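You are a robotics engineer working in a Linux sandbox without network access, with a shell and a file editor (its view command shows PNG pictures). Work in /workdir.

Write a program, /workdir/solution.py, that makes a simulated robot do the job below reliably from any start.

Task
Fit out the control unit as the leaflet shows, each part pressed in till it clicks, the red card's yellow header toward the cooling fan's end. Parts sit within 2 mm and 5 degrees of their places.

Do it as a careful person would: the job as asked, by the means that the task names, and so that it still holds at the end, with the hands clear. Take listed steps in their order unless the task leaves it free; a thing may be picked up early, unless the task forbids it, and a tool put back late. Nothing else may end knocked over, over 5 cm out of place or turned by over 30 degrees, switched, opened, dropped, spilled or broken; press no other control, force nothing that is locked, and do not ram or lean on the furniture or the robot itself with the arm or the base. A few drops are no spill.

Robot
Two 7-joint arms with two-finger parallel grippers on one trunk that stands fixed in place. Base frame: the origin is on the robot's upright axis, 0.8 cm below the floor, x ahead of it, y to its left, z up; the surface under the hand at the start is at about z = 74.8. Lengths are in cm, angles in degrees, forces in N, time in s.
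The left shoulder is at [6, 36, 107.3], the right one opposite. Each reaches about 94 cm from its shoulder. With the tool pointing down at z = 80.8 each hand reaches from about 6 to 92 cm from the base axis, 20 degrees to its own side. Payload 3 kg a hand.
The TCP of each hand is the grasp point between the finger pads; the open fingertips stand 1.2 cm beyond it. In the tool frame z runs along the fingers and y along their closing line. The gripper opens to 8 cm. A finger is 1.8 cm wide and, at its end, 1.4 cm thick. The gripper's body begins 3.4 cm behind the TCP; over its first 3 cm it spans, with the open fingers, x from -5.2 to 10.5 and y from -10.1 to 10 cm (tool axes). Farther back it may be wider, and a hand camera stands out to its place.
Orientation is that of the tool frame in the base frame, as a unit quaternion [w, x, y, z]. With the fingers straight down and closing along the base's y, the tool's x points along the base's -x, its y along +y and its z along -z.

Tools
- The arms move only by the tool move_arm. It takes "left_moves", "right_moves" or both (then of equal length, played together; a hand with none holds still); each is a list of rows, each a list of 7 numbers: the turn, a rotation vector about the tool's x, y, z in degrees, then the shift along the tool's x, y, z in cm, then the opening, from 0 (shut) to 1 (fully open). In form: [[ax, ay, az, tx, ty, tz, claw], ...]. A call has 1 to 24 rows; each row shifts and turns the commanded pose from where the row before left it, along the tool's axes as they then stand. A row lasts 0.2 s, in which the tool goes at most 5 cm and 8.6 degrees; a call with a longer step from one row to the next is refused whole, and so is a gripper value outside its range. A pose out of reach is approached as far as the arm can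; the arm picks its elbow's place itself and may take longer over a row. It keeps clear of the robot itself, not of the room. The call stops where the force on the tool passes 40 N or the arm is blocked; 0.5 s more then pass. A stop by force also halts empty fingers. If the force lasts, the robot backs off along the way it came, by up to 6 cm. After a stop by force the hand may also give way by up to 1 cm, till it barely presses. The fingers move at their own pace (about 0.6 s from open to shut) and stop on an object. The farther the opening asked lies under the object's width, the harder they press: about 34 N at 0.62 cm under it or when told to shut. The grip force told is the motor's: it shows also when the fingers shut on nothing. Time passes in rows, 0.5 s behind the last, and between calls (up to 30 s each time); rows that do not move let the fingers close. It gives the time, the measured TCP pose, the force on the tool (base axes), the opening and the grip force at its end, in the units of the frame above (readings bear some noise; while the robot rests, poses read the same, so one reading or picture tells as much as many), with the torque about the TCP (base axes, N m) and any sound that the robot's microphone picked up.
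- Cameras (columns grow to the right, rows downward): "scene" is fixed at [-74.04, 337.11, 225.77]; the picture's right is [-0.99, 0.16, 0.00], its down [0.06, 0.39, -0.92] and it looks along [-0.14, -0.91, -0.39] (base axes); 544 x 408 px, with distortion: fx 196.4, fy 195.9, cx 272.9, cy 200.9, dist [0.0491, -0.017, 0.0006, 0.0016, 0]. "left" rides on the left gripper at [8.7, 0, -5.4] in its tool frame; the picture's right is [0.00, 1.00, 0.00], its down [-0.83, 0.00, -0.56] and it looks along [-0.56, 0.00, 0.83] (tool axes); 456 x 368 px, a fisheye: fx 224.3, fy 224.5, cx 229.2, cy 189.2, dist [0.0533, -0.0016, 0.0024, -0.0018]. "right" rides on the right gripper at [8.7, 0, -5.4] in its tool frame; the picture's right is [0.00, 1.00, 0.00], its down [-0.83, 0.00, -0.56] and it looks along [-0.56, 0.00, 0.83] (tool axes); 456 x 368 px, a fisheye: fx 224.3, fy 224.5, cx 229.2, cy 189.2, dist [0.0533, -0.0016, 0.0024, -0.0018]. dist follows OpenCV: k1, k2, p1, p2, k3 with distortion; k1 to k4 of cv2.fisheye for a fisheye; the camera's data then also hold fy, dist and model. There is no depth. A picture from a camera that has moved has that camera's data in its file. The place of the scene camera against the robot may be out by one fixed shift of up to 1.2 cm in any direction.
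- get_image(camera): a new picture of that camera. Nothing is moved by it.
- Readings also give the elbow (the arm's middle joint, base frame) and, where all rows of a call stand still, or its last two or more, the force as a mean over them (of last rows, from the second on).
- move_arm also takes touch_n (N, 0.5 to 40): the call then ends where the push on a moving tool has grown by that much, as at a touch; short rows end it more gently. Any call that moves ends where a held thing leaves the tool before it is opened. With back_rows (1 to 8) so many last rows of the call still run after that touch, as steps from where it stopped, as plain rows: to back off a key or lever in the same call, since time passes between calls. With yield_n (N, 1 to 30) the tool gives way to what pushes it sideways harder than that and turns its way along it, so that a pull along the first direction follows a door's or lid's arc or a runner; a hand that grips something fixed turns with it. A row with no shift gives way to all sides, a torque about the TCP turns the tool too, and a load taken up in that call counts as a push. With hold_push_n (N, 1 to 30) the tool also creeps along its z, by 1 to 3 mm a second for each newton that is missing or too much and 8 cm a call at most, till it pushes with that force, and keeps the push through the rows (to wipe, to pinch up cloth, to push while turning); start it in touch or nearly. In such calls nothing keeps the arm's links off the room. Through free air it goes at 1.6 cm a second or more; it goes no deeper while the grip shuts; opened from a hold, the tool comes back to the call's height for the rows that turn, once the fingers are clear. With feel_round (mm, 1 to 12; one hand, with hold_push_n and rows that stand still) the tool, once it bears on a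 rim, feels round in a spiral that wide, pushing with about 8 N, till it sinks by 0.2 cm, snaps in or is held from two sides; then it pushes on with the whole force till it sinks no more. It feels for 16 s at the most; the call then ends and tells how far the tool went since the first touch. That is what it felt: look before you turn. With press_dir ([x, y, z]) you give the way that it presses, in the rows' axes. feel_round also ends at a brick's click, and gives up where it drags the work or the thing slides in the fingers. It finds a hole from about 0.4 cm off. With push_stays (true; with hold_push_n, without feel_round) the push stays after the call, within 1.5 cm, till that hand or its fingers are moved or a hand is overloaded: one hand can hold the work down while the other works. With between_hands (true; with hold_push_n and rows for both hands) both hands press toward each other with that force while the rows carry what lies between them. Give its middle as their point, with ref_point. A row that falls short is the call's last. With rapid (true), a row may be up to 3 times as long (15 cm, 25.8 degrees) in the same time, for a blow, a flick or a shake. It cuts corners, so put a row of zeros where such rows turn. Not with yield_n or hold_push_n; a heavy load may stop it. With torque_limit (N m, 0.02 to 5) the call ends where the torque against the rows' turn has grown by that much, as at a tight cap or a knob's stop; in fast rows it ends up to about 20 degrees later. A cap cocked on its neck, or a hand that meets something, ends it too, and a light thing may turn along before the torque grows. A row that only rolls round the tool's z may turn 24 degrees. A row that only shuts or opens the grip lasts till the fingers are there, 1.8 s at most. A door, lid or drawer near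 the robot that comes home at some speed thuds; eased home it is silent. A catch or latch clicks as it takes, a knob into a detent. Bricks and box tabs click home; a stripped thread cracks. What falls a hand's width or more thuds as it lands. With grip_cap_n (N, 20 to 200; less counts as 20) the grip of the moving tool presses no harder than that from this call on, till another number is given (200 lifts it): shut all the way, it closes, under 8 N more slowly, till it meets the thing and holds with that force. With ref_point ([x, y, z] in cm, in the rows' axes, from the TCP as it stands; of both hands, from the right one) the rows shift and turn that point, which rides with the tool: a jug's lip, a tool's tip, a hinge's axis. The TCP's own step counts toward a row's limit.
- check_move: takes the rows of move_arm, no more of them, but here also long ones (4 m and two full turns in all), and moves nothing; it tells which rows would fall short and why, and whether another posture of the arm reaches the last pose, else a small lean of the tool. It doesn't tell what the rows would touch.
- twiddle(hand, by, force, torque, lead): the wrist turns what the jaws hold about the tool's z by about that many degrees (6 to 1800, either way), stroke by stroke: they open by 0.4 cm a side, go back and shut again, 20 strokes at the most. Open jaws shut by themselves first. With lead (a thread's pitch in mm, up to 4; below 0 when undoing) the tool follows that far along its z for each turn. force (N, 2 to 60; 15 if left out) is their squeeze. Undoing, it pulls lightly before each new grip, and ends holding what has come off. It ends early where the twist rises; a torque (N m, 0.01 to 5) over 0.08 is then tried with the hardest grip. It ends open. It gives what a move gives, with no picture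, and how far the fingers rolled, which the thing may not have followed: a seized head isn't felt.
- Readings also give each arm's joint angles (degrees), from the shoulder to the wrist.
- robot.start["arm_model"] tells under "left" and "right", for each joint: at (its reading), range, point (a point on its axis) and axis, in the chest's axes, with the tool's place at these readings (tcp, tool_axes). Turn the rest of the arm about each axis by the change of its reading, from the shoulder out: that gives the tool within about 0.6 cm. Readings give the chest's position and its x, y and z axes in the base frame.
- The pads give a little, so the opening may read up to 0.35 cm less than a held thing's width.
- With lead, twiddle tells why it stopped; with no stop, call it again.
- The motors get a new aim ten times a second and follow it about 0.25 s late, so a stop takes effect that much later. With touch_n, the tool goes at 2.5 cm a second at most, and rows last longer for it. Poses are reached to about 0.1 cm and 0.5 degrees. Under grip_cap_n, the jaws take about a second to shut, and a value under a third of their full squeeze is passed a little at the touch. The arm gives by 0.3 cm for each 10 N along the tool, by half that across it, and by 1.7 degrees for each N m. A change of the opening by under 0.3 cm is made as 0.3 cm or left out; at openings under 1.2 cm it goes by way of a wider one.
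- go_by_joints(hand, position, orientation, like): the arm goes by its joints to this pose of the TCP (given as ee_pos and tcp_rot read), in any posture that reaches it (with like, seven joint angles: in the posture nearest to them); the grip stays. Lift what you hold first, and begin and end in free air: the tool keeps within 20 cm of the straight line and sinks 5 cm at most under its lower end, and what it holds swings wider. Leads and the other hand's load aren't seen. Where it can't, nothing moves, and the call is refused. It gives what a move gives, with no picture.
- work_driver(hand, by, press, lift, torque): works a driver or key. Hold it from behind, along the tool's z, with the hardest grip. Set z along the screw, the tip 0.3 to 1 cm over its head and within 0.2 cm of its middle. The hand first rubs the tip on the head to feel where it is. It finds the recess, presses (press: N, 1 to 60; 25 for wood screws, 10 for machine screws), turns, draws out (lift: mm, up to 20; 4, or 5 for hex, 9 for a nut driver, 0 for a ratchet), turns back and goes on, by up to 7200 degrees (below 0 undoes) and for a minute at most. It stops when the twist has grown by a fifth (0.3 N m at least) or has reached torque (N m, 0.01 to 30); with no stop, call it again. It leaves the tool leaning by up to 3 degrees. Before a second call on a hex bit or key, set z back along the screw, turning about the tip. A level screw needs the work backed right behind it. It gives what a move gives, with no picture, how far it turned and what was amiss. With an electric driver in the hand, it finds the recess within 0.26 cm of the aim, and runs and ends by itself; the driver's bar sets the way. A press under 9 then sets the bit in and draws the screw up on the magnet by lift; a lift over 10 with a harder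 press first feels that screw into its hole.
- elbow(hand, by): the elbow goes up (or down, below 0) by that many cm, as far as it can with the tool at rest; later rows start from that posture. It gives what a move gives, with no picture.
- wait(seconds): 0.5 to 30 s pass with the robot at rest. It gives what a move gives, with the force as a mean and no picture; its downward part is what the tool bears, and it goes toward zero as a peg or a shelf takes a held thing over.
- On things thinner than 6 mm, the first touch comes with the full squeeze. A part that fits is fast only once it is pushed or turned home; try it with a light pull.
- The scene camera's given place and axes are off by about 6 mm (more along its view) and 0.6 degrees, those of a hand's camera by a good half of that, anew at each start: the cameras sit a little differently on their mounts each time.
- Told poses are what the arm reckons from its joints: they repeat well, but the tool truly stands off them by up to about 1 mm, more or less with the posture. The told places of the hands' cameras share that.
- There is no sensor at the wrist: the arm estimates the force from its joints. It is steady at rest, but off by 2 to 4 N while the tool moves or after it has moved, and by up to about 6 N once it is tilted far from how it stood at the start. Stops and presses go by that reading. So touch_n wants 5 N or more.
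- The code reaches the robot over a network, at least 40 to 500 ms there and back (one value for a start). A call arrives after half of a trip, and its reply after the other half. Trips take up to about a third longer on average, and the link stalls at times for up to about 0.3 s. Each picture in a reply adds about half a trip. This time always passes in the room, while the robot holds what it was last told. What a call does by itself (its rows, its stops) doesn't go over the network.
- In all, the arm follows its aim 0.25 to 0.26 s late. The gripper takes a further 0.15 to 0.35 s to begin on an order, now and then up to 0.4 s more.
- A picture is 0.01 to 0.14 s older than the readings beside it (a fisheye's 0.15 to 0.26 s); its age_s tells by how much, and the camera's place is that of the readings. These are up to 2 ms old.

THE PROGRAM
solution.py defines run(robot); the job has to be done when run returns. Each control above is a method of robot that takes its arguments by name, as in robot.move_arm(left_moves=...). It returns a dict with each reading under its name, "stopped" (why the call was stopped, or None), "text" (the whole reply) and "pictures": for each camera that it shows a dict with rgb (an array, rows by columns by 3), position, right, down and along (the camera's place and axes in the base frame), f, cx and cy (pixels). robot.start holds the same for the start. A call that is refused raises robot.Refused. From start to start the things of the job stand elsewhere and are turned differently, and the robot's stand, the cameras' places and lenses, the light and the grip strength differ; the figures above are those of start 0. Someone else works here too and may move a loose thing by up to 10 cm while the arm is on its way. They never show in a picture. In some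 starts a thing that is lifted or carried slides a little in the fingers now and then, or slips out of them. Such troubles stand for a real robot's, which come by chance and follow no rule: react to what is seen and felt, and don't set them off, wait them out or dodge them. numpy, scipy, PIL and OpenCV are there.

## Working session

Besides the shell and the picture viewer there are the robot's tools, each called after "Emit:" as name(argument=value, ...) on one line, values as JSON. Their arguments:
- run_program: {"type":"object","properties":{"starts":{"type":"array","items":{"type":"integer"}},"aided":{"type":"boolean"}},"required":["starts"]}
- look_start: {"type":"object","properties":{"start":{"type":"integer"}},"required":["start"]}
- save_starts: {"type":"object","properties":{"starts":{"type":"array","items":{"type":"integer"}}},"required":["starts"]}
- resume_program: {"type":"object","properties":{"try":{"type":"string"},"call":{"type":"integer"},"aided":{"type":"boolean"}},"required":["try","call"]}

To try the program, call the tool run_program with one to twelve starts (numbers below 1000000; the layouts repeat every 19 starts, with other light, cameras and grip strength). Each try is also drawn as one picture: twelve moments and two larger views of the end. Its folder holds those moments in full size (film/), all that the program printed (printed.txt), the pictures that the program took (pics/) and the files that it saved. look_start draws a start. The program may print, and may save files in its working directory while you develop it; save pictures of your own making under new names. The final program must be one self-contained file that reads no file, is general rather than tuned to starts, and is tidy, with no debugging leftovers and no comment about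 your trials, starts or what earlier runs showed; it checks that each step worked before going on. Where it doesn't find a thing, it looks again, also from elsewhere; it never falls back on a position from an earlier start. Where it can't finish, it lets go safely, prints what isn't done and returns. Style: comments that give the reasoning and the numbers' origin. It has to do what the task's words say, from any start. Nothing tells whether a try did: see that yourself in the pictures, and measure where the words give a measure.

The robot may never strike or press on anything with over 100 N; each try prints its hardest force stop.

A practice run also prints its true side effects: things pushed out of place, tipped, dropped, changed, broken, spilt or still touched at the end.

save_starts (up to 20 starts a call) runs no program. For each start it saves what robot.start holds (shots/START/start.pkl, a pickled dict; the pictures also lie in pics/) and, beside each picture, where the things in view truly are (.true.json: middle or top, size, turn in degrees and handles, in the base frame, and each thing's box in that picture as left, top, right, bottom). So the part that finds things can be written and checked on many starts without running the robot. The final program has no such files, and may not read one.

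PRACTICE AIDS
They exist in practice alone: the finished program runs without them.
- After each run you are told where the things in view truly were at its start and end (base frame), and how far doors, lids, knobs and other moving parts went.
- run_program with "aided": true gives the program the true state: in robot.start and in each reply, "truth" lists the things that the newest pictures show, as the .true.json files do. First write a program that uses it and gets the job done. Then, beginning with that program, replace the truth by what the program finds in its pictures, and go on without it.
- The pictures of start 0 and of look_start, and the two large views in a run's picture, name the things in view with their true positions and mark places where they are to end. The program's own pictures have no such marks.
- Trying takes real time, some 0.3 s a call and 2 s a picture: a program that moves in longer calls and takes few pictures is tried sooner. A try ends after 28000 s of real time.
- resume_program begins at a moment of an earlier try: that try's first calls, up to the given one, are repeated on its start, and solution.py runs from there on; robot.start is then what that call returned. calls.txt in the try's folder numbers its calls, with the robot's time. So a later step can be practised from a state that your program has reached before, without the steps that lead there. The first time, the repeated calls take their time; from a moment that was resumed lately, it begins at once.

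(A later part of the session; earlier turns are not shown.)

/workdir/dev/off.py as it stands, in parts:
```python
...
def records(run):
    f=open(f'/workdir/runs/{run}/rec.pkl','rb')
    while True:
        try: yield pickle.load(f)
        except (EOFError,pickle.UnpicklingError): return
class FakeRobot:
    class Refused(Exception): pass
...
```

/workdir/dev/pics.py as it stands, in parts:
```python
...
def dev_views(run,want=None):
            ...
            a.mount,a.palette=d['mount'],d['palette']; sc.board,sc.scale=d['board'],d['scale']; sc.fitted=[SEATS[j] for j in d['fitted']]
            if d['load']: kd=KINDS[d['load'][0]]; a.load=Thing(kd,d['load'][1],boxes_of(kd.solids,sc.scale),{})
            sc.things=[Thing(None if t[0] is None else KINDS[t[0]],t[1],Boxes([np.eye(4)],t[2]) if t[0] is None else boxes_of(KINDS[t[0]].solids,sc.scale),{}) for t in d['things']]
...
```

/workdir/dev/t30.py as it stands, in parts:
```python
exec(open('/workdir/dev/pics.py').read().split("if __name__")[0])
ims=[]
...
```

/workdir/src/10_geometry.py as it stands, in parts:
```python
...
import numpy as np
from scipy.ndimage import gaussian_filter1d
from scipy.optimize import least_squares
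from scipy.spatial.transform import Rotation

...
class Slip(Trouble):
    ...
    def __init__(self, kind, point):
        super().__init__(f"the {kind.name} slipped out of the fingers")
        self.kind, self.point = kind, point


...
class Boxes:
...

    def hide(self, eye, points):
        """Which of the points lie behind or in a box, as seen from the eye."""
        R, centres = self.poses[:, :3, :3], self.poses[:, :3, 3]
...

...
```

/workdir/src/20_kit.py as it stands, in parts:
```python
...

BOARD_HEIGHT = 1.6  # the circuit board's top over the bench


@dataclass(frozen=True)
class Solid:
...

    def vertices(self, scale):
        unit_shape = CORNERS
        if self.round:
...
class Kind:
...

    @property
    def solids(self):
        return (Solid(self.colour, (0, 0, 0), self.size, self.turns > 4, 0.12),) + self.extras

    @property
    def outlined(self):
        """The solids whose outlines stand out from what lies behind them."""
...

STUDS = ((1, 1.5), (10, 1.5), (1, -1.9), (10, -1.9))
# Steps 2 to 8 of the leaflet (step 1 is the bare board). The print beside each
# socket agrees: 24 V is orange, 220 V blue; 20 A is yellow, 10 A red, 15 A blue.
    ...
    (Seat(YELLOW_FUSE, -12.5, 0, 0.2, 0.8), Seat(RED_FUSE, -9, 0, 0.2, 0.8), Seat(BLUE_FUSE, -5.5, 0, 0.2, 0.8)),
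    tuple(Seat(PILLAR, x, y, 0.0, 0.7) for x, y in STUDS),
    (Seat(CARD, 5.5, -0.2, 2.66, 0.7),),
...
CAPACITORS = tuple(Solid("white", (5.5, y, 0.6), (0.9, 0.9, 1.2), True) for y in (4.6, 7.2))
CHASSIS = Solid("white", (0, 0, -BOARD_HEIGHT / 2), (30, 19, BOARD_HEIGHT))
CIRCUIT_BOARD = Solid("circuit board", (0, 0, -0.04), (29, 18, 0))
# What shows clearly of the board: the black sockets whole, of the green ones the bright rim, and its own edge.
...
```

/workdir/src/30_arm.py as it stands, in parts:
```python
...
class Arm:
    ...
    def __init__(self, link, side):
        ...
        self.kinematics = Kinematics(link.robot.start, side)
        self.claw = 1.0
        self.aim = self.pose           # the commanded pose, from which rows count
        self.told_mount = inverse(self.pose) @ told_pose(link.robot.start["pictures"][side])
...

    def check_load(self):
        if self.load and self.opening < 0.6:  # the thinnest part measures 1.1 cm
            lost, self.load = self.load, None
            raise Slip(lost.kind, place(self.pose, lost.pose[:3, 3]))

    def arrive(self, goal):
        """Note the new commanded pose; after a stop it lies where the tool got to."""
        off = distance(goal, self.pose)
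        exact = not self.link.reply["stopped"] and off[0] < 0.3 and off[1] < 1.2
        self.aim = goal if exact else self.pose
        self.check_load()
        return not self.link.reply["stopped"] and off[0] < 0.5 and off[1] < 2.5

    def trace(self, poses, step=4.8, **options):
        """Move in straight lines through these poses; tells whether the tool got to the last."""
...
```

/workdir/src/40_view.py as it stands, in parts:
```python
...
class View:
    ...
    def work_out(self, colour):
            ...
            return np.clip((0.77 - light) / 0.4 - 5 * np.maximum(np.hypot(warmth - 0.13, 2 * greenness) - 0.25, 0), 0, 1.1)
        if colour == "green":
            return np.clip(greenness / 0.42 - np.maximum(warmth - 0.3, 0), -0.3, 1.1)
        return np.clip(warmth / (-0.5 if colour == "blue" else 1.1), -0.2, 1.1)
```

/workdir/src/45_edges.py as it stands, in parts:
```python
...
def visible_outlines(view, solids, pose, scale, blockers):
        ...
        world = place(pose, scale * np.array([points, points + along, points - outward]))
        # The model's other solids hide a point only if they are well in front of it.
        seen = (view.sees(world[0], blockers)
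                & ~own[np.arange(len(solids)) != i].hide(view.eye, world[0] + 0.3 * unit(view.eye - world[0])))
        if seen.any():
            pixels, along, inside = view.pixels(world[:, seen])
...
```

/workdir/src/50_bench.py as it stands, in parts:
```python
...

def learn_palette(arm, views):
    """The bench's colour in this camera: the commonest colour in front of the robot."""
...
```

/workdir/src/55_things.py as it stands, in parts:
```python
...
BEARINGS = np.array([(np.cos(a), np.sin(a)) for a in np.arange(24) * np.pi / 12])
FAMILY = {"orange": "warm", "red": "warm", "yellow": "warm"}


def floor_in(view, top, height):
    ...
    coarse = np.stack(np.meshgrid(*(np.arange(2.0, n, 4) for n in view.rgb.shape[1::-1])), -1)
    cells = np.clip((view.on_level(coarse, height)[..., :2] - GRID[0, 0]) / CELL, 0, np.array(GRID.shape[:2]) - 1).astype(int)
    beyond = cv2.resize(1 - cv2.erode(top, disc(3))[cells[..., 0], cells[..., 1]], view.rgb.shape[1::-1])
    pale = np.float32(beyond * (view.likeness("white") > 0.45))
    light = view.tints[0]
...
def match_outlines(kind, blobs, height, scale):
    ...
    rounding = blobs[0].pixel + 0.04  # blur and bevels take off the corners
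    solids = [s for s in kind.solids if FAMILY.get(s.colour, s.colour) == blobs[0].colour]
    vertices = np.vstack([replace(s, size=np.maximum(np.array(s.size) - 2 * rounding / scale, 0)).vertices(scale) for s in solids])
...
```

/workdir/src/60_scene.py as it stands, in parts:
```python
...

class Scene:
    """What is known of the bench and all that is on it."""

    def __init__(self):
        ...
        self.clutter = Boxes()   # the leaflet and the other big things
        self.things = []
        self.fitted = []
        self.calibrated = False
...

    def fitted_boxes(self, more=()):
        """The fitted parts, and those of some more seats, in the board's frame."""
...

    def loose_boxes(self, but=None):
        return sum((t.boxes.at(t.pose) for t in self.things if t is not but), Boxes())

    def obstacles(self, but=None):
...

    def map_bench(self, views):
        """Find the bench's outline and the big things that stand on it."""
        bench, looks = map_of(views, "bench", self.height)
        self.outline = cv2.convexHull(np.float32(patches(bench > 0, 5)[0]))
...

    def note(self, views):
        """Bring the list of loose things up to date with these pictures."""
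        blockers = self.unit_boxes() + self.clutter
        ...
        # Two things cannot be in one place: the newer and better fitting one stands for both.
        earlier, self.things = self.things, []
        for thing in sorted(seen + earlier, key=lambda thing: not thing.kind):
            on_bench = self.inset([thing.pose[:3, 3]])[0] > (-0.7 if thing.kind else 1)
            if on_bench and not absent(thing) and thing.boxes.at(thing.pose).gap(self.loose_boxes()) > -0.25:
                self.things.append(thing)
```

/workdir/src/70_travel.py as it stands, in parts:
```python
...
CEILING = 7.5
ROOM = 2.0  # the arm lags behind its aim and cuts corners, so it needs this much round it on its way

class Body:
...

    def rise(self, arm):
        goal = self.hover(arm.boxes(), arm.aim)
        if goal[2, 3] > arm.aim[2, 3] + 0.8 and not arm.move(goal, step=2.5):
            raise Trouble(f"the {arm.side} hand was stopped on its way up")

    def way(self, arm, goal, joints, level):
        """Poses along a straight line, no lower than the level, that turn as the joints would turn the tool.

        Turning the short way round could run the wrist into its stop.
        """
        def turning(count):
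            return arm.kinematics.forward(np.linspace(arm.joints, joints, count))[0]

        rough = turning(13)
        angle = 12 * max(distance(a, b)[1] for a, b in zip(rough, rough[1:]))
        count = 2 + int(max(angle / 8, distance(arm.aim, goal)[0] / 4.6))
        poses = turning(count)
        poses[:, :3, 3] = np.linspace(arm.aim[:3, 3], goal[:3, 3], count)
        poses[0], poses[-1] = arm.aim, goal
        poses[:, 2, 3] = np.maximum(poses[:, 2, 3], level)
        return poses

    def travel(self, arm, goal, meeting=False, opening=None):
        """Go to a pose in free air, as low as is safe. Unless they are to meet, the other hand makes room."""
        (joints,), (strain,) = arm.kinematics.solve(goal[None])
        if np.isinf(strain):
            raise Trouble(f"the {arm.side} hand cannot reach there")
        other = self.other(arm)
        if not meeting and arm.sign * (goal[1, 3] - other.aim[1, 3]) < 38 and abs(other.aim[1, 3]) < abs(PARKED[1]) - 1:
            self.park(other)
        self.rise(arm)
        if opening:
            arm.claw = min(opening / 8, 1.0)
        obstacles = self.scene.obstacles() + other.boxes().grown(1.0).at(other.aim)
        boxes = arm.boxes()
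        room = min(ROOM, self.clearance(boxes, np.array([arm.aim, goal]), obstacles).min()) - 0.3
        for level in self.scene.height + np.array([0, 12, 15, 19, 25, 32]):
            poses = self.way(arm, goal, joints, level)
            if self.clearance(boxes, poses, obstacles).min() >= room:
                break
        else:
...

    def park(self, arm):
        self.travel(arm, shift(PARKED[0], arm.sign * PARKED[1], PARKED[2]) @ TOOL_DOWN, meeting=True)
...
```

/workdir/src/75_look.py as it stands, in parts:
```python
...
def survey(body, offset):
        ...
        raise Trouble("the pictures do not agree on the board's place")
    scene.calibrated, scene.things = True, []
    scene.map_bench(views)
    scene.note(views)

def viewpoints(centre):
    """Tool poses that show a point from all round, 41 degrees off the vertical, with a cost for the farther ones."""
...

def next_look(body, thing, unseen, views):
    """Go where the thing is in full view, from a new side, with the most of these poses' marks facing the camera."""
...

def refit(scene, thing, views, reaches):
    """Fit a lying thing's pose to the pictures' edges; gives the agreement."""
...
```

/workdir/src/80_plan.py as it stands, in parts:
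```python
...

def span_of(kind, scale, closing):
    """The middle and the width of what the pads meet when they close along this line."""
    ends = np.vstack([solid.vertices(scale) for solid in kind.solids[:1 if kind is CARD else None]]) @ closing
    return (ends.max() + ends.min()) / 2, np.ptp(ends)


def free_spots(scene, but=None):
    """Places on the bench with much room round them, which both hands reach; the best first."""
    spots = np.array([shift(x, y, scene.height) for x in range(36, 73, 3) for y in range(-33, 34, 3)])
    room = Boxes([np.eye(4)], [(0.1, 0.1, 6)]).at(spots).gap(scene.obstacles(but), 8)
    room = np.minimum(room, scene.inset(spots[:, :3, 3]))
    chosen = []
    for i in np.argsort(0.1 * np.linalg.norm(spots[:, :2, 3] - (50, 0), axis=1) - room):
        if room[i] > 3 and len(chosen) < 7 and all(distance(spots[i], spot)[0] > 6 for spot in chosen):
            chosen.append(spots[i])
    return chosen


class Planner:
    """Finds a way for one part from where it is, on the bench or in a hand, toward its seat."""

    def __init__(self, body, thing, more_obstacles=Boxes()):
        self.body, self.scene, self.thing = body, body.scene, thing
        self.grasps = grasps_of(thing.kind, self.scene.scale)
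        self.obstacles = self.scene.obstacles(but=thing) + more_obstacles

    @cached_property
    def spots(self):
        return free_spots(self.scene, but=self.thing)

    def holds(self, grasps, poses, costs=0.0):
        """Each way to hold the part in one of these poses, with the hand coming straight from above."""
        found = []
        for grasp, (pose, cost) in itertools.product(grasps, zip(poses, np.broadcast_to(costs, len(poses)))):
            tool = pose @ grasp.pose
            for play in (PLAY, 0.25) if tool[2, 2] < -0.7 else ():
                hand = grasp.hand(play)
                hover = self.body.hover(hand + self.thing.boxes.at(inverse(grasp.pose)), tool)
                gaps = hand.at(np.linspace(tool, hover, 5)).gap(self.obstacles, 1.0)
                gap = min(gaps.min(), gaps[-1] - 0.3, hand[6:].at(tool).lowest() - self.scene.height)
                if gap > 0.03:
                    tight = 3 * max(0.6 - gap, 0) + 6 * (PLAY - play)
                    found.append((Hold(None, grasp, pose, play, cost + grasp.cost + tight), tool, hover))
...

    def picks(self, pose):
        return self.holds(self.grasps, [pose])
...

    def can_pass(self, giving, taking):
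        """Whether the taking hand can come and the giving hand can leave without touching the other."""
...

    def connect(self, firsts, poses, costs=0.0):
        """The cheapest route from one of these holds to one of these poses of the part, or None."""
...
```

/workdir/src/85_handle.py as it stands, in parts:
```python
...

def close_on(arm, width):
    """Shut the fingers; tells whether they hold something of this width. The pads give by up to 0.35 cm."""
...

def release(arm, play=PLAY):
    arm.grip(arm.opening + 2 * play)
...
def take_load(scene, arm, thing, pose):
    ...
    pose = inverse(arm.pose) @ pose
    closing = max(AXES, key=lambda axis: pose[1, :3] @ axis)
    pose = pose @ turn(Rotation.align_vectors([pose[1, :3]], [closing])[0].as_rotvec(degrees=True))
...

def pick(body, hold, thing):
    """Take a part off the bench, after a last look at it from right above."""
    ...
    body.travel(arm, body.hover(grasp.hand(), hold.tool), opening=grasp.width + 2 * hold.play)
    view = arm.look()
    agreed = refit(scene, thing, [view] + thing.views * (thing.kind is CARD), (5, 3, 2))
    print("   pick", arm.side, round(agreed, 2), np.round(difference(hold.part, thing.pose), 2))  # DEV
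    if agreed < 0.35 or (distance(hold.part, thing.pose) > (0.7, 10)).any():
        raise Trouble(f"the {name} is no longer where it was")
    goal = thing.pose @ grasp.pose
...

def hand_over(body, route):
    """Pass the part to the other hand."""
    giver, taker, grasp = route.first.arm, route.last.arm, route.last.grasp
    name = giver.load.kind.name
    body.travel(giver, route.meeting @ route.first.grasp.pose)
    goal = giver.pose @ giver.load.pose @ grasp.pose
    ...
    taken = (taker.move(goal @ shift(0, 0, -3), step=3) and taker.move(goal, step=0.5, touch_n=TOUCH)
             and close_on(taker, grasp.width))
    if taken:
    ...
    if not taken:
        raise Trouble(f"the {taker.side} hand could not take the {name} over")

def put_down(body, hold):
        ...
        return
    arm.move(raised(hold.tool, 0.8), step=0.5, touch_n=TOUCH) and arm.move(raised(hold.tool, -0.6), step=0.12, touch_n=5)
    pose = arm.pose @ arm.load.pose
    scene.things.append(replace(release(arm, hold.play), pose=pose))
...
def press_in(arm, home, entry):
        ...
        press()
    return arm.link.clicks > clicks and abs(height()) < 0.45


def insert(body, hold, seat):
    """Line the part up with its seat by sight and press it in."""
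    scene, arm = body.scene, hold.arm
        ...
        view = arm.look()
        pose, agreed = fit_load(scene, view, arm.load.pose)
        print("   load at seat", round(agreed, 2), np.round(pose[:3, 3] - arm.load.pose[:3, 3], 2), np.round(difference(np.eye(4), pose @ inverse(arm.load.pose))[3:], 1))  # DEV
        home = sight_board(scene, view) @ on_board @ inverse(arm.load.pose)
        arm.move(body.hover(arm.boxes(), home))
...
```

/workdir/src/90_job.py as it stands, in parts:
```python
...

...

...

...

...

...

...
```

```bash
cd /workdir && cat dev/cal.py | head -30; cat > dev/t31.py <<'E'
exec(open('/workdir/dev/cal.py').read())
ims=[]
for run in RUNS:
    sc,arms,views,truth=calibrated(run); sc.note(views[:8])
    B=[];K=[]
    g=np.array([(x,y,0) for x in np.arange(-14,14,.5) for y in np.arange(-8.5,8.5,.5)]); P=place(sc.board,g*sc.scale)+0.05*Z
    for v in views[8:]:
        l,w,gr=v.tints; f=np.dstack([l,gr,gr*(l+.08)]).astype(np.float32)
        s=v.sees(P,sc.unit_boxes()[1:].grown(.3))&(np.linalg.norm(P-v.eye,axis=1)<28)
        if s.sum()>50: B.append(v.sample(f,v.pixels(P[s])))
        for t in sc.things:
            if t.kind and t.kind.ways and np.linalg.norm(t.pose[:3,3]-v.eye)<25:
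                p=place(t.pose,np.random.uniform(-.36,.36,(60,3))*t.kind.size); p=p[v.sees(p)]
                if len(p): K.append(v.sample(f,v.pixels(p)))
    B=np.vstack(B);K=np.vstack(K)
    print(run,'board',*[np.percentile(B[:,i],[10,50,95]) for i in range(3)],'block',*[np.percentile(K[:,i],[15,50,90]) for i in range(3)])
E
python3 dev/t31.py
```

```text
exec(open('/workdir/dev/off.py').read())
import functools
RUNS=['010_start1']+[f'011_start{s}' for s in (0,2,3,4,7,8,10,11)]
def calibrated(run,fresh=False):
    link,arms,views,truth=load(run)
    for a in arms.values(): learn_palette(a,views[:8])
    sc=Scene(); f=f'/workdir/runs/{run}/cal.pkl'
    if os.path.exists(f) and not fresh: sc.board,sc.scale,arms['left'].mount,arms['right'].mount=pickle.load(open(f,'rb'))
    else:
        pose,k=spot_board(views[:8],BENCH_GUESS+1.5)
        near=[v for v in views[:8] if np.linalg.norm(v.eye[:2]-pose[:2,3])<42]
        pose,k,ag=calibrate(near,pose,k,(6,5,4,3))
        sc.board,sc.scale,ag=calibrate(near+views[8:20],pose,k,(6,4,3,2,2))
        pickle.dump((sc.board,sc.scale,arms['left'].mount,arms['right'].mount),open(f,'wb'))
    sc.map_bench(views[:8])
    return sc,arms,views,truth
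NAMES={'plug-in relay':'relay','cartridge fuse':'fuse','two-way':'2-way','three-way':'3-way','four-way':'4-way','five-way':'5-way','encoder':'encoder','cooling':'fan','pillar':'pillar','logic':'card'}
def short(t): return next((v for k,v in NAMES.items() if k in t['name']),None)
def true_top(t):
    n=short(t); a=t['yaw']+(180 if n in('relay','fuse','encoder') else -90 if 'way' in n else 0)
    return place(turn(Z*a),X) if t['tilt']>45 else Z
010_start1 board [0.33 0.47 0.75] [0.2  0.41 0.76] [0.14 0.22 0.33] block [0.45 0.75 0.84] [0.49 0.56 0.62] [0.29 0.46 0.54]
011_start0 board [0.28 0.39 0.66] [0.15 0.39 0.62] [0.1  0.17 0.25] block [0.45 0.74 0.82] [0.41 0.49 0.54] [0.25 0.38 0.45]
011_start2 board [0.4  0.57 0.91] [0.12 0.31 0.65] [0.09 0.19 0.33] block [0.48 0.81 0.91] [0.4  0.46 0.53] [0.26 0.39 0.49]
011_start3 board [0.31 0.48 0.71] [0.12 0.24 0.62] [0.08 0.14 0.25] block [0.41 0.72 0.81] [0.43 0.49 0.57] [0.25 0.38 0.46]
011_start4 board [0.42 0.69 1.01] [0.14 0.23 0.61] [0.12 0.18 0.32] block [0.5  0.95 1.06] [0.48 0.54 0.64] [0.35 0.54 0.62]
011_start7 board [0.34 0.5  0.75] [0.19 0.33 0.71] [0.13 0.2  0.31] block [0.36 0.62 0.72] [0.57 0.68 0.8 ] [0.29 0.47 0.56]
011_start8 board [0.4  0.68 0.94] [0.08 0.19 0.64] [0.08 0.15 0.31] block [0.45 0.81 0.94] [0.4  0.48 0.57] [0.26 0.41 0.5 ]
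011_start10 board [0.31 0.47 0.67] [0.15 0.29 0.61] [0.1  0.16 0.25] block [0.42 0.71 0.8 ] [0.38 0.43 0.48] [0.21 0.33 0.39]
011_start11 board [0.34 0.52 0.79] [0.1  0.27 0.58] [0.08 0.15 0.26] block [0.43 0.67 0.74] [0.45 0.52 0.59] [0.26 0.38 0.45]
```

```bash
cd /workdir && cp -r src src_ctx3 && cat > dev/e10.py <<'E'
exec(open('/workdir/dev/ed.py').read())
# ---- geometry / kit
sub('10_geometry.py','from scipy.ndimage import gaussian_filter1d\nfrom scipy.optimize import least_squares\n',
 'from scipy.ndimage import gaussian_filter, gaussian_filter1d, map_coordinates\nfrom scipy.optimize import least_squares\nfrom scipy.sparse.csgraph import dijkstra\n')
sub('10_geometry.py','''        self.kind, self.point = kind, point
''','''        self.point = point
''')
sub('10_geometry.py','''    def hide(self, eye, points):
''','''    def contain(self, points):
        local = (points - self.poses[:, None, :3, 3]) @ self.poses[:, :3, :3]
        return (abs(local) < self.halves[:, None]).all(2).any(0)

    def hide(self, eye, points):
''')
sub('20_kit.py','''STUDS = ((1, 1.5), (10, 1.5), (1, -1.9), (10, -1.9))
''','''STUDS = tuple(Solid("brass", (x, y, 0.35), (0.5, 0.5, 0.7)) for y in (1.5, -1.9) for x in (1, 10))
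''')
sub('20_kit.py','tuple(Seat(PILLAR, x, y, 0.0, 0.7) for x, y in STUDS)','tuple(Seat(PILLAR, *stud.middle[:2], 0.0, 0.7) for stud in STUDS)')
sub('20_kit.py','''CHASSIS = Solid("white", (0, 0, -BOARD_HEIGHT / 2), (30, 19, BOARD_HEIGHT))
''','''CHASSIS = Solid("circuit board", (0, 0, -BOARD_HEIGHT / 2), (30, 19, BOARD_HEIGHT))
CHASSIS_RIM = tuple(Solid("white", (side * x, side * y, -BOARD_HEIGHT / 2), (*size, BOARD_HEIGHT))
                    for side in (-1, 1) for x, y, size in ((14.75, 0, (0.5, 19)), (0, 9.25, (30, 0.5))))
''')
sub('20_kit.py','''BOARD_HEIGHT = 1.6  # the circuit board's top over the bench
''','''BOARD_HEIGHT = 1.6  # the circuit board's top over the bench
# Colours that the pictures do not tell apart for certain.
FAMILY = {"orange": "warm", "red": "warm", "yellow": "warm", "brass": "warm", "socket": "black", "header": "green"}
''')
sub('20_kit.py','''    def vertices(self, scale):
''','''    @property
    def family(self):
        return FAMILY.get(self.colour, self.colour)

    def vertices(self, scale):
''')
sub('55_things.py','''FAMILY = {"orange": "warm", "red": "warm", "yellow": "warm"}
''','')
sub('55_things.py','FAMILY.get(s.colour, s.colour) == blobs[0].colour','s.family == blobs[0].colour')
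# ---- arm
between('30_arm.py','    def check_load(self):','    def arrive(','''    def check_load(self):
        if self.load and "left the tool" in (self.link.reply["stopped"] or ""):
            self.link.call("wait", seconds=1.0)  # for the fingers to shut, and the part to come to rest
        if self.load and self.opening < 0.3:
            lost, self.load = self.load, None
            raise Slip(lost.kind, place(self.pose, lost.pose[:3, 3]))

''')
between('30_arm.py','    def arrive(','    def trace(','''    def arrive(self, goal):
        """Note the new commanded pose, which after a stop lies where the tool got to; tells whether that is the goal."""
        off, stopped = distance(goal, self.pose), self.link.reply["stopped"]
        self.aim = goal if not stopped and (off < (0.3, 1.2)).all() else self.pose
        self.check_load()
        return not stopped and (off < (0.5, 2.5)).all()

''')
sub('30_arm.py','''        self.claw = 1.0
''','''        self.shoulder = self.kinematics.points[0]
        self.claw = 1.0
''')
# ---- edges
sub('45_edges.py','''        # The model's other solids hide a point only if they are well in front of it.
        seen = (view.sees(world[0], blockers)
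                & ~own[np.arange(len(solids)) != i].hide(view.eye, world[0] + 0.3 * unit(view.eye - world[0])))
''','''        # The model's other solids hide a point if they are well in front of it, or behind it in the same colour.
        others, rays = np.arange(len(solids)) != i, unit(world[0] - view.eye)
        alike = others & [s.colour == solid.colour for s in solids]
        seen = (view.sees(world[0], blockers) & ~own[others].hide(view.eye, world[0] - 0.3 * rays)
                & ~own[alike].grown(-0.05).hide(view.eye, world[0] + 2 * rays))
''')
# ---- view
sub('40_view.py','''        if colour == "green":
''','''        if colour == "bright green":  # a terminal block has 2.2 times the circuit board's excess of green
            excess = greenness * (light + 0.08)
            return (excess / np.median(np.r_[excess[greenness > 0.12], [0.17] * 2000]) - 1) / 1.2
        if colour == "green":
''')
# ---- bench
sub('50_bench.py','''def learn_palette(''','''def cells_of(points):
    """The grid's indices for these points."""
    cells = np.clip(np.round((points[..., :2] - GRID[0, 0]) / CELL), 0, np.array(GRID.shape[:2]) - 1)
    return tuple(np.moveaxis(cells.astype(int), -1, 0))


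def learn_palette(''')
sub('55_things.py','''    cells = np.clip((view.on_level(coarse, height)[..., :2] - GRID[0, 0]) / CELL, 0, np.array(GRID.shape[:2]) - 1).astype(int)
    beyond = cv2.resize(1 - cv2.erode(top, disc(3))[cells[..., 0], cells[..., 1]], view.rgb.shape[1::-1])
''','''    beyond = cv2.resize(1 - cv2.erode(top, disc(3))[cells_of(view.on_level(coarse, height))], view.rgb.shape[1::-1])
''')
# ---- scene
sub('60_scene.py','''class Scene:
''','''WAYPOINTS = np.array(list(itertools.product(range(30, 85, 3), range(-54, 55, 3))), float)


class Scene:
''')
sub('60_scene.py','''        self.things = []
''','''        self.hazard = None       # for each cell, how bad it would be if a part fell there
        self.things = []
''')
between('60_scene.py','    def fitted_boxes(','    def loose_boxes(','''    def fitted_boxes(self):
        """The fitted parts in the board's frame."""
        return sum((boxes_of(s.kind.solids, self.scale).at(seated_pose(s, self.scale)) for s in self.fitted), Boxes())

    def unit_boxes(self):
        """The control unit as it stands now."""
        return (boxes_of([CHASSIS, *SOCKETS, *CAPACITORS, *STUDS], self.scale) + self.fitted_boxes()).at(self.board)

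    def coloured(self, family):
        """All known things that may show in this colour."""
        placed = ([((*CHASSIS_RIM, *SOCKETS, *CAPACITORS, *STUDS), self.board)]
                  + [(s.kind.solids, self.board @ seated_pose(s, self.scale)) for s in self.fitted]
                  + [(t.kind.solids, t.pose) for t in self.things if t.kind])
        boxes = [boxes_of([s for s in solids if s.family == family], self.scale).at(pose) for solids, pose in placed]
        card_rest = [t.boxes.at(t.pose) for t in self.things if not t.kind and family == "white" and t.boxes.halves[0, 1] > 2]
        return sum(boxes + card_rest, self.clutter)

''')
sub('60_scene.py','''    def map_bench(self, views):
        """Find the bench's outline and the big things that stand on it."""
''','''    def safest_ways(self, goal, nodes):
        """For each node the hazard of carrying a part from there to the goal, and the next node on that way.

        The goal itself is numbered after the last node.
        """
        nodes = np.vstack([nodes, goal[:2]])
        lengths = np.linalg.norm(nodes[:, None] - nodes, axis=2)
        lengths[-1, lengths[-1, :-1].argmin()] = min(lengths[-1, :-1].min(), 10)
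        a, b = np.nonzero(lengths < 14)
        legs = np.zeros_like(lengths)
        legs[a, b] = lengths[a, b] * self.hazard[cells_of(np.linspace(nodes[a], nodes[b], 8))].mean(0) + 0.1
        hazards, following = dijkstra(legs, directed=False, indices=len(nodes) - 1, return_predecessors=True)
        return hazards[:-1], following[:-1]

    def map_bench(self, views):
        """Find the bench's outline, the big things that stand on it, and where a fallen part is hard to get back."""
''')
sub('60_scene.py','''
    def note(self, views):''','''        cluttered = self.clutter.contain(grid_at(self.height + 2).reshape(-1, 3)).reshape(bench.shape)
        # A part bounces a few cm; one that goes over the bench's edge is lost for good.
        self.hazard = 1 + sum(weight * np.maximum(1 - CELL * cv2.distanceTransform(np.uint8(safe), cv2.DIST_L2, 3) / reach, 0)
                              for safe, weight, reach in ((self.top, 10, 10), (off_board, 6, 5), (~cluttered, 6, 8)))

    def note(self, views):''')
sub('60_scene.py','''            if on_bench and not absent(thing) and thing.boxes.at(thing.pose).gap(self.loose_boxes()) > -0.25:
''','''            if on_bench and not absent(thing) and thing.boxes.at(thing.pose).gap(self.loose_boxes() + chassis) > -0.25:
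''')
sub('60_scene.py','''        earlier, self.things = self.things, []
''','''        earlier, self.things, chassis = self.things, [], blockers[:1].grown(-0.8)
''')
E
python3 dev/e10.py && python3 - <<'E'
exec(open('/workdir/dev/cal.py').read())
sc,arms,views,truth=calibrated(RUNS[1]); print(arms['left'].shoulder, arms['left'].kinematics.low, arms['left'].kinematics.high)
t=time.time(); h,f=sc.safest_ways(np.array([64,10.]),WAYPOINTS); print(time.time()-t,h.min(),h.max())
for run in RUNS:
    sc,arms,views,truth=calibrated(run); o=sc.outline[:,0]; print(run,o.min(0),o.max(0),sc.board[:2,3],round(np.degrees(np.arctan2(sc.board[1,0],sc.board[0,0]))))
E
```

```text
[  6.    35.98 107.3 ] [-164.  -99. -164.    6. -164.  -33. -209.] [164.  99. 164. 174. 164. 179. 119.]
0.033165693283081055 9.999494936611665 292.58988340732884
010_start1 [ 33.  -81.5] [106.  62.] [74.83 -6.07] -97
011_start0 [ 34.5 -58.5] [107.5  81.5] [64.09  9.85] 80
011_start2 [ 24.5 -57. ] [106.   84.5] [51.41 10.93] 85
011_start3 [ 34.  -58.5] [106.  82.] [61.74 11.76] -88
011_start4 [ 30.  -57.5] [108.  87.] [71.2  11.89] -78
011_start7 [ 22.5 -76. ] [106.  73.] [56.06 -1.76] -96
011_start8 [ 20.5 -55.5] [106.5  89.5] [53.69 17.97] -80
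011_start10 [ 42. -56.] [106.5  84. ] [68.51 14.15] -89
011_start11 [ 30.5 -68.5] [105.5  71. ] [59.57 -2.59] -71
```

```bash
cd /workdir && cat > dev/e11.py <<'E'
exec(open('/workdir/dev/ed.py').read())
between('60_scene.py','    def safest_ways(','    def map_bench(','''    def safest_ways(self, places):
        """For each place the hazard of carrying a part from there to the first one, and the next place on that way."""
        lengths = np.linalg.norm(places[:, None] - places, axis=2)
        a, b = np.nonzero(lengths < 14)
        legs = np.zeros_like(lengths)
        legs[a, b] = lengths[a, b] * self.hazard[cells_of(np.linspace(places[a], places[b], 8))].mean(0) + 0.1
        return dijkstra(legs, indices=0, return_predecessors=True)

''')
between('70_travel.py','    def rise(','    def park(','''    def rise(self, arm):
        goal = self.hover(arm.boxes(), arm.aim)
        for _ in range(3):  # the first move after a press falls short by as much as the arm gave under it
            if goal[2, 3] < arm.aim[2, 3] + 0.8 or arm.move(goal, step=2.5):
                return
        raise Trouble(f"the {arm.side} hand was stopped on its way up")

    def tracks(self, arm, goal):
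        """Ground plans for the way to a goal: with a load first the one over the open bench, then the straight one."""
        ends = np.array([goal[:2, 3], arm.aim[:2, 3]])
        if not arm.load:
            return [ends[::-1]]
        places = np.vstack([ends, WAYPOINTS[np.linalg.norm(WAYPOINTS - arm.shoulder[:2], axis=1) < REACH]])
        following, path = self.scene.safest_ways(places)[1], [1]
        while path[-1]:
            path.append(max(following[path[-1]], 0))
        return [places[path], ends[::-1]]

    def way(self, arm, track, goal, joints):
        """Poses along a track that turn as the joints would turn the tool, and whether the arm reaches them all.

        Turning the short way round could run the wrist into its stop.
        """
        def postures(count):
            return np.linspace(arm.joints, joints, count)

        rough = arm.kinematics.forward(postures(13))[0]
        angle = 12 * max(distance(a, b)[1] for a, b in zip(rough, rough[1:]))
        run = np.r_[0, np.cumsum(np.linalg.norm(np.diff(track, axis=0), axis=1))]
        count = 2 + int(max(angle / 8, np.hypot(run[-1], goal[2, 3] - arm.aim[2, 3]) / 4.6))
        poses = arm.kinematics.forward(postures(count))[0]
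        poses[:, :2, 3] = np.transpose([np.interp(np.linspace(0, run[-1], count), run, line) for line in track.T])
        poses[:, 2, 3] = np.linspace(arm.aim[2, 3], goal[2, 3], count)
        poses[0], poses[-1] = arm.aim, goal
        return poses, arm.kinematics.follow(poses, postures(count))[1].all()

    def travel(self, arm, goal, meeting=False, opening=None):
        """Go to a pose in free air, as low as is safe. Unless they are to meet, the other hand makes room."""
        (joints,), (strain,) = arm.kinematics.solve(goal[None])
        if np.isinf(strain):
            raise Trouble(f"the {arm.side} hand cannot reach there")
        self.rise(arm)
        for track in self.tracks(arm, goal):
            poses, reached = self.way(arm, track, goal, joints)
            if reached:
                break
        other = self.other(arm)
        if not meeting and min(arm.sign * (track[1:, 1] - other.aim[1, 3])) < 38 and abs(other.aim[1, 3]) < PARKED[1] - 1:
            self.park(other)
        if opening:
            arm.claw = min(opening / 8, 1.0)
        obstacles = self.scene.obstacles() + other.boxes().grown(1.0).at(other.aim)
        boxes = arm.boxes()
        room = min(ROOM, self.clearance(boxes, np.array([arm.aim, goal]), obstacles).min()) - 0.3
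        for level in self.scene.height + np.array([0, 12, 15, 19, 25, 32]):
            poses[:, 2, 3] = np.maximum(poses[:, 2, 3], level)
            if self.clearance(boxes, poses, obstacles).min() >= room:
                break
        else:
            raise Trouble(f"the {arm.side} hand finds no free way")
        if not arm.trace([*poses, goal]) and self.link.reply["stopped"]:
            raise Trouble(f"the {arm.side} hand was stopped on its way")
        # The arm picks its elbow's place itself; now and then that has to be put right, in which it may sink by 5 cm.
        cramped = arm.kinematics.strain(arm.joints) > strain + (4 if arm.load else 1.5)
        if cramped or (distance(arm.pose, goal) > (0.4, 2)).any():
            print("   swing", arm.side, bool(arm.load), reached, np.round(arm.joints), np.round(joints), np.round(distance(arm.pose, goal), 1))  # DEV
            arm.move(raised(arm.aim, 5))
            arm.swing(raised(goal, 5), joints)
            arm.move(goal)
        if (distance(arm.pose, goal) > (0.6, 3)).any():
            raise Trouble(f"the {arm.side} hand fell short")

''')
sub('70_travel.py','''ROOM = 2.0 ''','''REACH = 74  # from a shoulder in the ground plan, for a hand that points down just over the ceiling
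ROOM = 2.0 ''')

# ---- looking
between('75_look.py','def viewpoints(','def refit(','''def viewpoints(centre, far):
    """Tool poses that show a point from all round, 41 degrees off the vertical, and a cost for the other distance."""
    ways = list(itertools.product((False, True), range(0, 360, 30), ((0, 22), (0, 37), (0, 54), (30, 54), (-30, 54))))
    poses = [tool_for_camera(centre + (1.4 if farther else 1) * place(turn(Z * bearing), (12.5, 0, 14.5)), tilt, bearing + 180 + aside)
             for farther, bearing, (aside, tilt) in ways]
    return np.array(poses), np.array([2.4 * (way[0] != far) for way in ways])


def next_look(body, thing, views, unseen=(), far=False):
    """Go where the thing is in full view, from a new side, with the most of these poses' marks facing the camera."""
    scene, centre = body.scene, thing.pose[:3, 3]
    poses, cost = viewpoints(centre, far or thing.kind is CARD)
    blockers = scene.obstacles(but=thing)
    corners = np.vstack([place(thing.pose, solid.vertices(scene.scale)) for solid in thing.kind.solids]) + 0.1 * Z
    for i, eye in enumerate((poses @ CAMERA)[:, :3, 3]):
        hidden = blockers.grown(0.1).hide(eye, corners)
        cost[i] += 2.5 * hidden.any() + 3 * hidden.mean()
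        cost[i] -= 3 * min(2, sum(any(facing_marks(thing.kind, pose, scene.scale, eye)) for pose in unseen))
        cost[i] += sum(8 * max(unit(eye - centre) @ unit(view.eye - centre) - 0.6, 0) for view in views)
    # The hand on the thing's side is the first choice, as it does not send the other away.
    costs = np.array([cost + body.effort(arm, poses) - np.clip(arm.sign * centre[1] / 15, -1.5, 1.5) for arm in body.arms])
    which, best = np.unravel_index(costs.argmin(), costs.shape)
    if np.isinf(costs.min()):
        raise Trouble(f"no hand gets near enough to see the {thing.kind.name}")
    body.travel(body.arms[which], poses[best], opening=8)
    return body.arms[which].look()


def look_round(body, kind, centre, count, far=False):
    """Pictures from all round a place where a part of this kind may be."""
    views = []
    for _ in range(count):
        views.append(next_look(body, Thing(kind, shift(centre), Boxes(), {}), views, far=far))
    return views


''')
sub('75_look.py','next_look(body, thing, unseen, views)','next_look(body, thing, views, unseen)')
sub('75_look.py','''    scene.calibrated, scene.things = True, []
''','''    scene.calibrated, scene.things = True, [thing for thing in scene.things if thing.kind]
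''')
open('/workdir/src/77_fallen.py','w').write('''# ------------------------------------------------------- finding a fallen part
# A fallen part may lie aslant, on the board or against something of its own colour, where its outline does not
# stand free. It is where all pictures show its colour and no known thing accounts for that.

def lattice(centre, reach, cell):
    """Points so far apart in a block that reaches this far from its centre along each axis."""
    return centre + np.stack(np.meshgrid(*(np.arange(-r, r + cell / 2, cell) for r in reach), indexing="ij"), -1)


def presence(scene, kind, views, points):
    """For each point of a lattice: 1 if all pictures put an unknown thing of the part's colour there, below 0 if not."""
    family = kind.outlined[0].family
    hole = 3.6 if kind is CARD else 1.6 if kind is FAN else 0.6  # the can, the hub, print and wire entries
    shown = []
    for view in views:
        size = hole * view.focal[0] / np.linalg.norm(points.mean((0, 1, 2)) - view.eye)
        image = cv2.morphologyEx(view.likeness("bright green" if kind.ways else family), cv2.MORPH_CLOSE, disc(size))
        shown.append(np.clip((view.sample(image, view.pixels(points)) - 0.35) / 0.2, -1, 1))
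    likely = (np.sum(np.array(shown) > 0, 0) >= 2) & (points[..., 2] > scene.height) & (scene.top[cells_of(points)] > 0)
    known, alike = scene.unit_boxes() + scene.clutter + scene.loose_boxes(parts_only=True), scene.coloured(family).grown(0.12)
    votes = np.full(likely.shape, -0.5)
    for chunk in np.array_split(np.argwhere(likely), 1 + likely.sum() // 4000):
        cells = tuple(chunk.T)
        here, total = points[cells], 0
        for view, vote in zip(views, (s[cells] for s in shown)):
            explained = alike.hide(view.eye, here + 12 * unit(here - view.eye))
            total += view.sees(here, known) * np.where(vote > 0, vote * ~explained, 2 * vote)
        votes[cells] = np.where(known.contain(here), -0.3, np.maximum(total / len(views), -0.5))
    return votes


def fill_in(kind, scale, points, votes):
    """Poses of a part that cover as many votes as they can, the best first: random ones, improved step by step."""
    solid, cell, random = kind.outlined[0], points[1, 0, 0, 0] - points[0, 0, 0, 0], np.random.default_rng(0)
    inner = lattice(0, (0.85,) * 3, 0.425).reshape(-1, 3)
    inner = scale * (inner[np.hypot(*inner.T[:2]) < (1 if solid.round else 2)] * solid.size / 2 + solid.middle)

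    def score(poses):
        spots = inner @ poses[:, :3, :3].transpose(0, 2, 1) + poses[:, None, :3, 3]
        return map_coordinates(votes, np.moveaxis(spots - points[0, 0, 0], -1, 0) / cell, order=1, cval=-0.5).mean(1)

    faces = [np.eye(4)] if kind is CARD else [np.eye(4), turn(X * 90), turn(Y * 90)]
    middle = np.average(points.reshape(-1, 3), 0, np.maximum(gaussian_filter(votes, 1), 1e-3).ravel() ** 4)
    poses = np.array([shift(middle) @ turn(random.normal(0, 15, 3)) @ turn(Z * yaw) @ face for face in faces for yaw in range(0, 360, 8)])
    scores = score(poses)
    for size in np.geomspace(1, 0.1, 120):
        steps = random.normal(0, size, (len(poses), 6)) * (0.3, 0.3, 0.3, 9, 9, 9)
        trials = poses.copy()
        trials[:, :3, 3] += steps[:, :3]
        trials[:, :3, :3] = Rotation.from_rotvec(steps[:, 3:], degrees=True).as_matrix() @ poses[:, :3, :3]
        tried = score(trials)
        poses[tried > scores], scores = trials[tried > scores], np.maximum(tried, scores)
    return poses[np.argsort(-scores)]


def locate(body, kind, centre, views):
    """Find a part of this kind, lying in any way, in these pictures from all round a place."""
    scene = body.scene
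    points = lattice((*centre[:2], scene.height + 4), (20, 20, 3.8), 0.4)
    votes = gaussian_filter(presence(scene, kind, views, points), 0.7)
    spot = points[np.unravel_index(votes.argmax(), votes.shape)]
    print("   locate", kind.name, np.round(spot, 1), round(votes.max(), 2))  # DEV
    if votes.max() < 0.1:
        raise Trouble(f"no {kind.name} is in sight")
    views = look_round(body, kind, spot, 5)
    reach = max(kind.outlined[0].size) + 1
    points = lattice(spot, (reach, reach, 0.7 * reach), reach / 24)
    scene.things = [t for t in scene.things if t.kind or not t.boxes.grown(0.5).at(t.pose).contain(spot[None])[0]]
    poses = fill_in(kind, scene.scale, points, presence(scene, kind, views, points))
    leeway = leeway_along(np.eye(3), (0.3,) * 3, (10,) * 3)
    pose, agreed = max((fit_pose(views, kind.outlined, scene.scale, pose, leeway, (4, 3, 2), scene.obstacles())
                        for pose in poses[:24:2]), key=lambda fit: fit[1])
    print("   located", np.round(pose[:3, 3], 2), np.round(pose[2, :3], 2), round(agreed, 2))  # DEV
    if agreed < 0.4:
        raise Trouble(f"no {kind.name} is in sight")
    scene.things.append(Thing(kind, pose, boxes_of(kind.solids, scene.scale), {kind: 0.0}, views))
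    return scene.things[-1]


''')
sub('60_scene.py','''    def loose_boxes(self, but=None):
        return sum((t.boxes.at(t.pose) for t in self.things if t is not but), Boxes())
''','''    def loose_boxes(self, but=None, parts_only=False):
        return sum((t.boxes.at(t.pose) for t in self.things if t is not but and (t.kind or not parts_only)), Boxes())
''')

# ---- planning
between('80_plan.py','def span_of(','class Planner','''def span_of(kind, scale, closing):
    """The middle and the width of what the pads meet when they close along this line."""
    ends = np.vstack([solid.vertices(scale) for solid in kind.solids[:1 if kind is CARD else None]]) @ closing
    return (ends.max() + ends.min()) / 2, np.ptp(ends)


def squared(kind, closing):
    """The line of a part along which the pads come to bear when they close roughly along this one."""
    return max([*AXES, unit(closing * (1, 1, 0))] if kind is PILLAR else AXES, key=lambda axis: closing @ axis)


def covered(kind, scale, pose):
    """The points of the pads that bear on a part, with the tool in this pose of the part's frame."""
    pad = place(pose, PAD_POINTS)
    return pad[(abs(pad) < scale * np.array(kind.size) / 2).all(1)]


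def makeshift_grasps(thing, scale):
    """Grasps from above that are askew, shallow or off the middle, for where the proper ones have no room."""
    kind, grasps = thing.kind, []
    half = scale * np.array(kind.size) / 2
    for yaw, roll, lean, aside, depth in np.random.default_rng(0).uniform(-1, 1, (2500, 5)) * (180, 22, 42, 1, 1):
        pose = inverse(thing.pose) @ turn(Z * yaw) @ TOOL_DOWN @ turn((roll, lean, 0))
        across, closing, approach = pose[:3, :3].T
        square = squared(kind, closing)
        skew = np.degrees(np.arccos(min(square @ closing, 1)))
        if skew > 30 or (kind is CARD and not square[1]):
            continue
        middle, width = span_of(kind, scale, closing)
        tip = np.interp(depth, (-1, 1), (0.5 - half @ abs(approach), 0.5))
        pose[:3, 3] = middle * closing + aside * (half @ abs(across)) * across + (tip - FINGERTIP) * approach
        share = len(covered(kind, scale, pose)) / len(PAD_POINTS)
        if share > 0.15 and (kind is not PILLAR or tip > 0.15):  # a round thing has to be held past its middle
            grasps.append(Grasp(pose, width, (skew / 12) ** 2 + abs(lean) / 30 + 10 * max(0.45 - share, 0) + 2 * aside ** 2))
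    return grasps


def free_spots(body, thing, ends):
    """Places on the bench with much room round them that both hands reach, on the way between these ends; the best first."""
    scene = body.scene
    spots = np.array([shift(x, y, scene.height) for x, y in WAYPOINTS])
    room = np.minimum(Boxes([np.eye(4)], [(0.1, 0.1, 6)]).at(spots).gap(scene.obstacles(but=thing), 8), scene.inset(WAYPOINTS))
    stretch = np.max([np.linalg.norm(WAYPOINTS - arm.shoulder[:2], axis=1) for arm in body.arms], 0) - REACH
    hazard = sum(np.minimum(scene.safest_ways(np.vstack([end[:2], WAYPOINTS]))[0][1:], 1000) for end in ends)
    chosen = []
    for i in np.argsort(0.03 * hazard + 0.3 * np.maximum(stretch + 8, 0) - room):
        if room[i] > 3 and len(chosen) < 7 and all(distance(spots[i], spot)[0] > 6 for spot in chosen):
            chosen.append(spots[i])
    return chosen


''')
between('80_plan.py','class Planner','    def holds(','''class Planner:
    """Finds a way for one part from where it is, on the bench or in this arm's hand, toward its seat."""

    def __init__(self, body, thing, seat=None, arm=None):
        self.body, self.scene, self.thing, self.seat, self.arm = body, body.scene, thing, seat, arm
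        self.pose = arm.pose @ thing.pose if arm else thing.pose
        self.grasps = grasps_of(thing.kind, self.scene.scale)
        self.obstacles = self.scene.obstacles(but=thing)
        self.spots = free_spots(body, thing, [self.pose[:3, 3]] + ([self.seat_poses()[0, :3, 3]] if seat else []))

''')
sub('80_plan.py','''                gap = min(gaps.min(), gaps[-1] - 0.3, hand[6:].at(tool).lowest() - self.scene.height)
                if gap > 0.03:
''','''                gap = min(gaps.min(), gaps[-1] - 0.3, hand[6:].at(tool).lowest() - self.scene.height)
                if min(gap, hand.at(tool).lowest() - self.scene.height) > 0.03:
''')
sub('80_plan.py','hover = self.body.hover(hand + self.thing.boxes.at(inverse(grasp.pose)), tool)','hover = self.body.hover(hand + self.thing.boxes.at(inverse(grasp.pose)), raised(tool, 3))')
between('80_plan.py','    def picks(','    def can_pass(','''    def seat_poses(self):
        return self.scene.board @ seated_pose(self.seat, self.scene.scale) @ np.array(symmetries(self.seat.kind))

    def bench_poses(self, turns):
        """Poses of the part, turned in these ways, on the free spots, and their costs: the lower it lies the better."""
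        turns = np.array(turns)
        turns[:, 2, 3] = -self.thing.boxes.at(turns).lowest()
        poses = np.array([spot @ t for spot in self.spots for t in turns]).reshape(-1, 4, 4)
        costs = np.add.outer(0.5 * np.arange(len(self.spots)), turns[:, 2, 3] + 3 * (turns[:, 2, 2] < -0.5)).ravel()
        free = self.thing.boxes.at(poses).gap(self.obstacles) > 1.5
        return poses[free], costs[free]

''')
between('80_plan.py','    def connect(',None,'''    def connect(self, firsts, lasts):
        """The cheapest route from one of the first holds to one of the last, or None."""
        best, meetings = None, {}
        for first, last in sorted(itertools.product(firsts, lasts), key=lambda pair: pair[0].cost + pair[1].cost):
            meeting, cost = None, first.cost + last.cost
            if best and best.cost <= cost:
                break
            if first.arm is not last.arm and first.grasp is not last.grasp and self.spots:
                pair = first, last.grasp
                if pair not in meetings:
                    meetings[pair] = self.meeting(first, last) if self.can_pass(first.grasp, last.grasp) else (None, np.inf)
                meeting, cost = meetings[pair][0], cost + meetings[pair][1]
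            elif first.arm is not last.arm or first.grasp is not last.grasp:
                continue
            if cost < (best.cost if best else np.inf):
                best = Route(first, last, meeting, cost)
        return best

    def can_press(self, grasp):
        """Whether the pads have enough of the part, so near its axis that a push does not tip it."""
        bearing = covered(self.thing.kind, self.scene.scale, grasp.pose)
        return len(bearing) >= 10 and np.linalg.norm(bearing.mean(0)[:2]) < 0.4

    def routes_to_seat(self, firsts):
        """The route to the seat and, for a part that lies, one to stand it up: then any grasp by its top can be had."""
        grasps = self.grasps + [hold.grasp for hold in firsts if self.arm and self.can_press(hold.grasp)]
        route = self.connect(firsts, self.holds(grasps, self.seat_poses()))
        yield route and replace(route, to_seat=True)
        lying = [hold for hold in firsts if hold.grasp.pose[2, 2] > -0.7]
        if lying:
            yield self.connect(lying, self.holds(self.grasps, *self.bench_poses([np.eye(4), turn(Z * 90)])))

    def routes_aside(self, firsts):
        for first in sorted(firsts, key=lambda hold: hold.cost)[:8]:
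            yield self.connect([first], self.holds([first.grasp], *self.bench_poses(SQUARE_TURNS)))

    def routes(self):
        if self.arm:
            firsts = [Hold(self.arm, Grasp(inverse(self.thing.pose), self.arm.opening), self.pose)]
        else:
            firsts = self.holds(self.grasps, [self.pose])
        if self.seat and firsts:
            yield from self.routes_to_seat(firsts)
        yield from self.routes_aside(firsts)
        if not self.arm:
            yield from self.routes_aside(self.holds(makeshift_grasps(self.thing, self.scene.scale), [self.pose]))

    def route(self):
        """The way to the seat; with no seat or no way there, to a free spot, where the part can be taken anew."""
        return next(filter(None, self.routes()), None)


''')

# ---- handling
between('85_handle.py','def close_on(','def release(','''def close_on(arm, kind, scale, grasp):
    """Shut the fingers; tells whether they hold something as wide as the part. The pads give by up to 0.35 cm."""
    opening = arm.opening
    arm.grip(0)
    if span_of(kind, scale, squared(kind, grasp.pose[:3, 1]))[1] - 0.38 < arm.opening < grasp.width + 0.22:
        return True
    print("   close_on", round(arm.opening, 2), round(grasp.width, 2))  # DEV
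    arm.grip(opening)
    return False


''')
sub('85_handle.py','closing = max(AXES, key=lambda axis: pose[1, :3] @ axis)','closing = squared(thing.kind, pose[1, :3])')
between('85_handle.py','def pick(','def hand_over(','''def fit_load(scene, view):
    """See how the held part sits in the fingers; tells whether it has slid. It can only move in the pads' plane."""
    load, bare = view.arm.load, copy(view)
    bare.held = Boxes()

    def fit(start, doubt, reaches):
        leeway = leeway_along(start[:3, :3], (doubt, 0.03, doubt), (0.3, 2, 0.3))
        pose, agreed = fit_pose([bare], load.kind.outlined, scene.scale, view.tool @ start, leeway, reaches)
        return inverse(view.tool) @ pose, agreed

    expected = load.pose
    pose, agreed = fit(expected, 0.1, (4, 3, 2))
    first = agreed  # DEV
    if agreed < 0.75:  # start anew from up to 1.2 cm away, across the camera's line of sight and along it
        sight = unit(expected[:3, 3] - CAMERA[:3, 3])
        starts = [shift(across * np.cross(sight, Y) + along * sight) @ expected
                  for across in np.arange(-1.2, 1.3, 0.3) for along in (-0.7, 0, 0.7)]
        other, better = max((fit(start, 0.4, (4, 2)) for start in starts), key=lambda result: result[1])
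        if better > max(agreed + 0.2, 0.55):
            pose, agreed = other, better
    if agreed > 0.4:
        load.pose = pose
    print("   load", view.arm.side, round(first, 2), round(agreed, 2), np.round(pose[:3, 3] - expected[:3, 3], 2), np.round(difference(np.eye(4), pose @ inverse(expected))[3:], 1))  # DEV
    return distance(expected, load.pose)[0] > 0.25


def pick(body, hold, thing):
    """Take a part up, after a last look at it from right above."""
    scene, arm, grasp, name = body.scene, hold.arm, hold.grasp, thing.kind.name
    body.travel(arm, body.hover(grasp.hand(), raised(hold.tool, 3)), opening=grasp.width + 2 * hold.play)
    view = arm.look()
    agreed = refit(scene, thing, [view] + thing.views * (thing.kind is CARD), (5, 3, 2))
    print("   pick", arm.side, round(agreed, 2), np.round(difference(hold.part, thing.pose), 2), round(hold.cost, 1))  # DEV
    if agreed < 0.35 or (distance(hold.part, thing.pose) > (0.7, 10)).any():
        raise Trouble(f"the {name} is no longer where it was")
    goal = thing.pose @ grasp.pose
    arm.move(body.hover(grasp.hand(), raised(goal, 3)))
    if not arm.move(goal, step=0.5, touch_n=TOUCH) and distance(arm.pose, goal)[0] > 0.5:
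        raise Trouble(f"the hand touched something on its way down to the {name}")
    if not close_on(arm, thing.kind, scene.scale, grasp):
        raise Trouble(f"the fingers missed the {name}")
    scene.things.remove(thing)
    take_load(scene, arm, thing, thing.pose)
    body.rise(arm)
    fit_load(scene, arm.look())


''')
sub('85_handle.py','''    name = giver.load.kind.name
''','''    kind = giver.load.kind
''')
sub('85_handle.py','close_on(taker, grasp.width))','close_on(taker, kind, body.scene.scale, grasp))')
sub('85_handle.py','could not take the {name} over','could not take the {kind.name} over')
sub('85_handle.py','''    view = arm.look()
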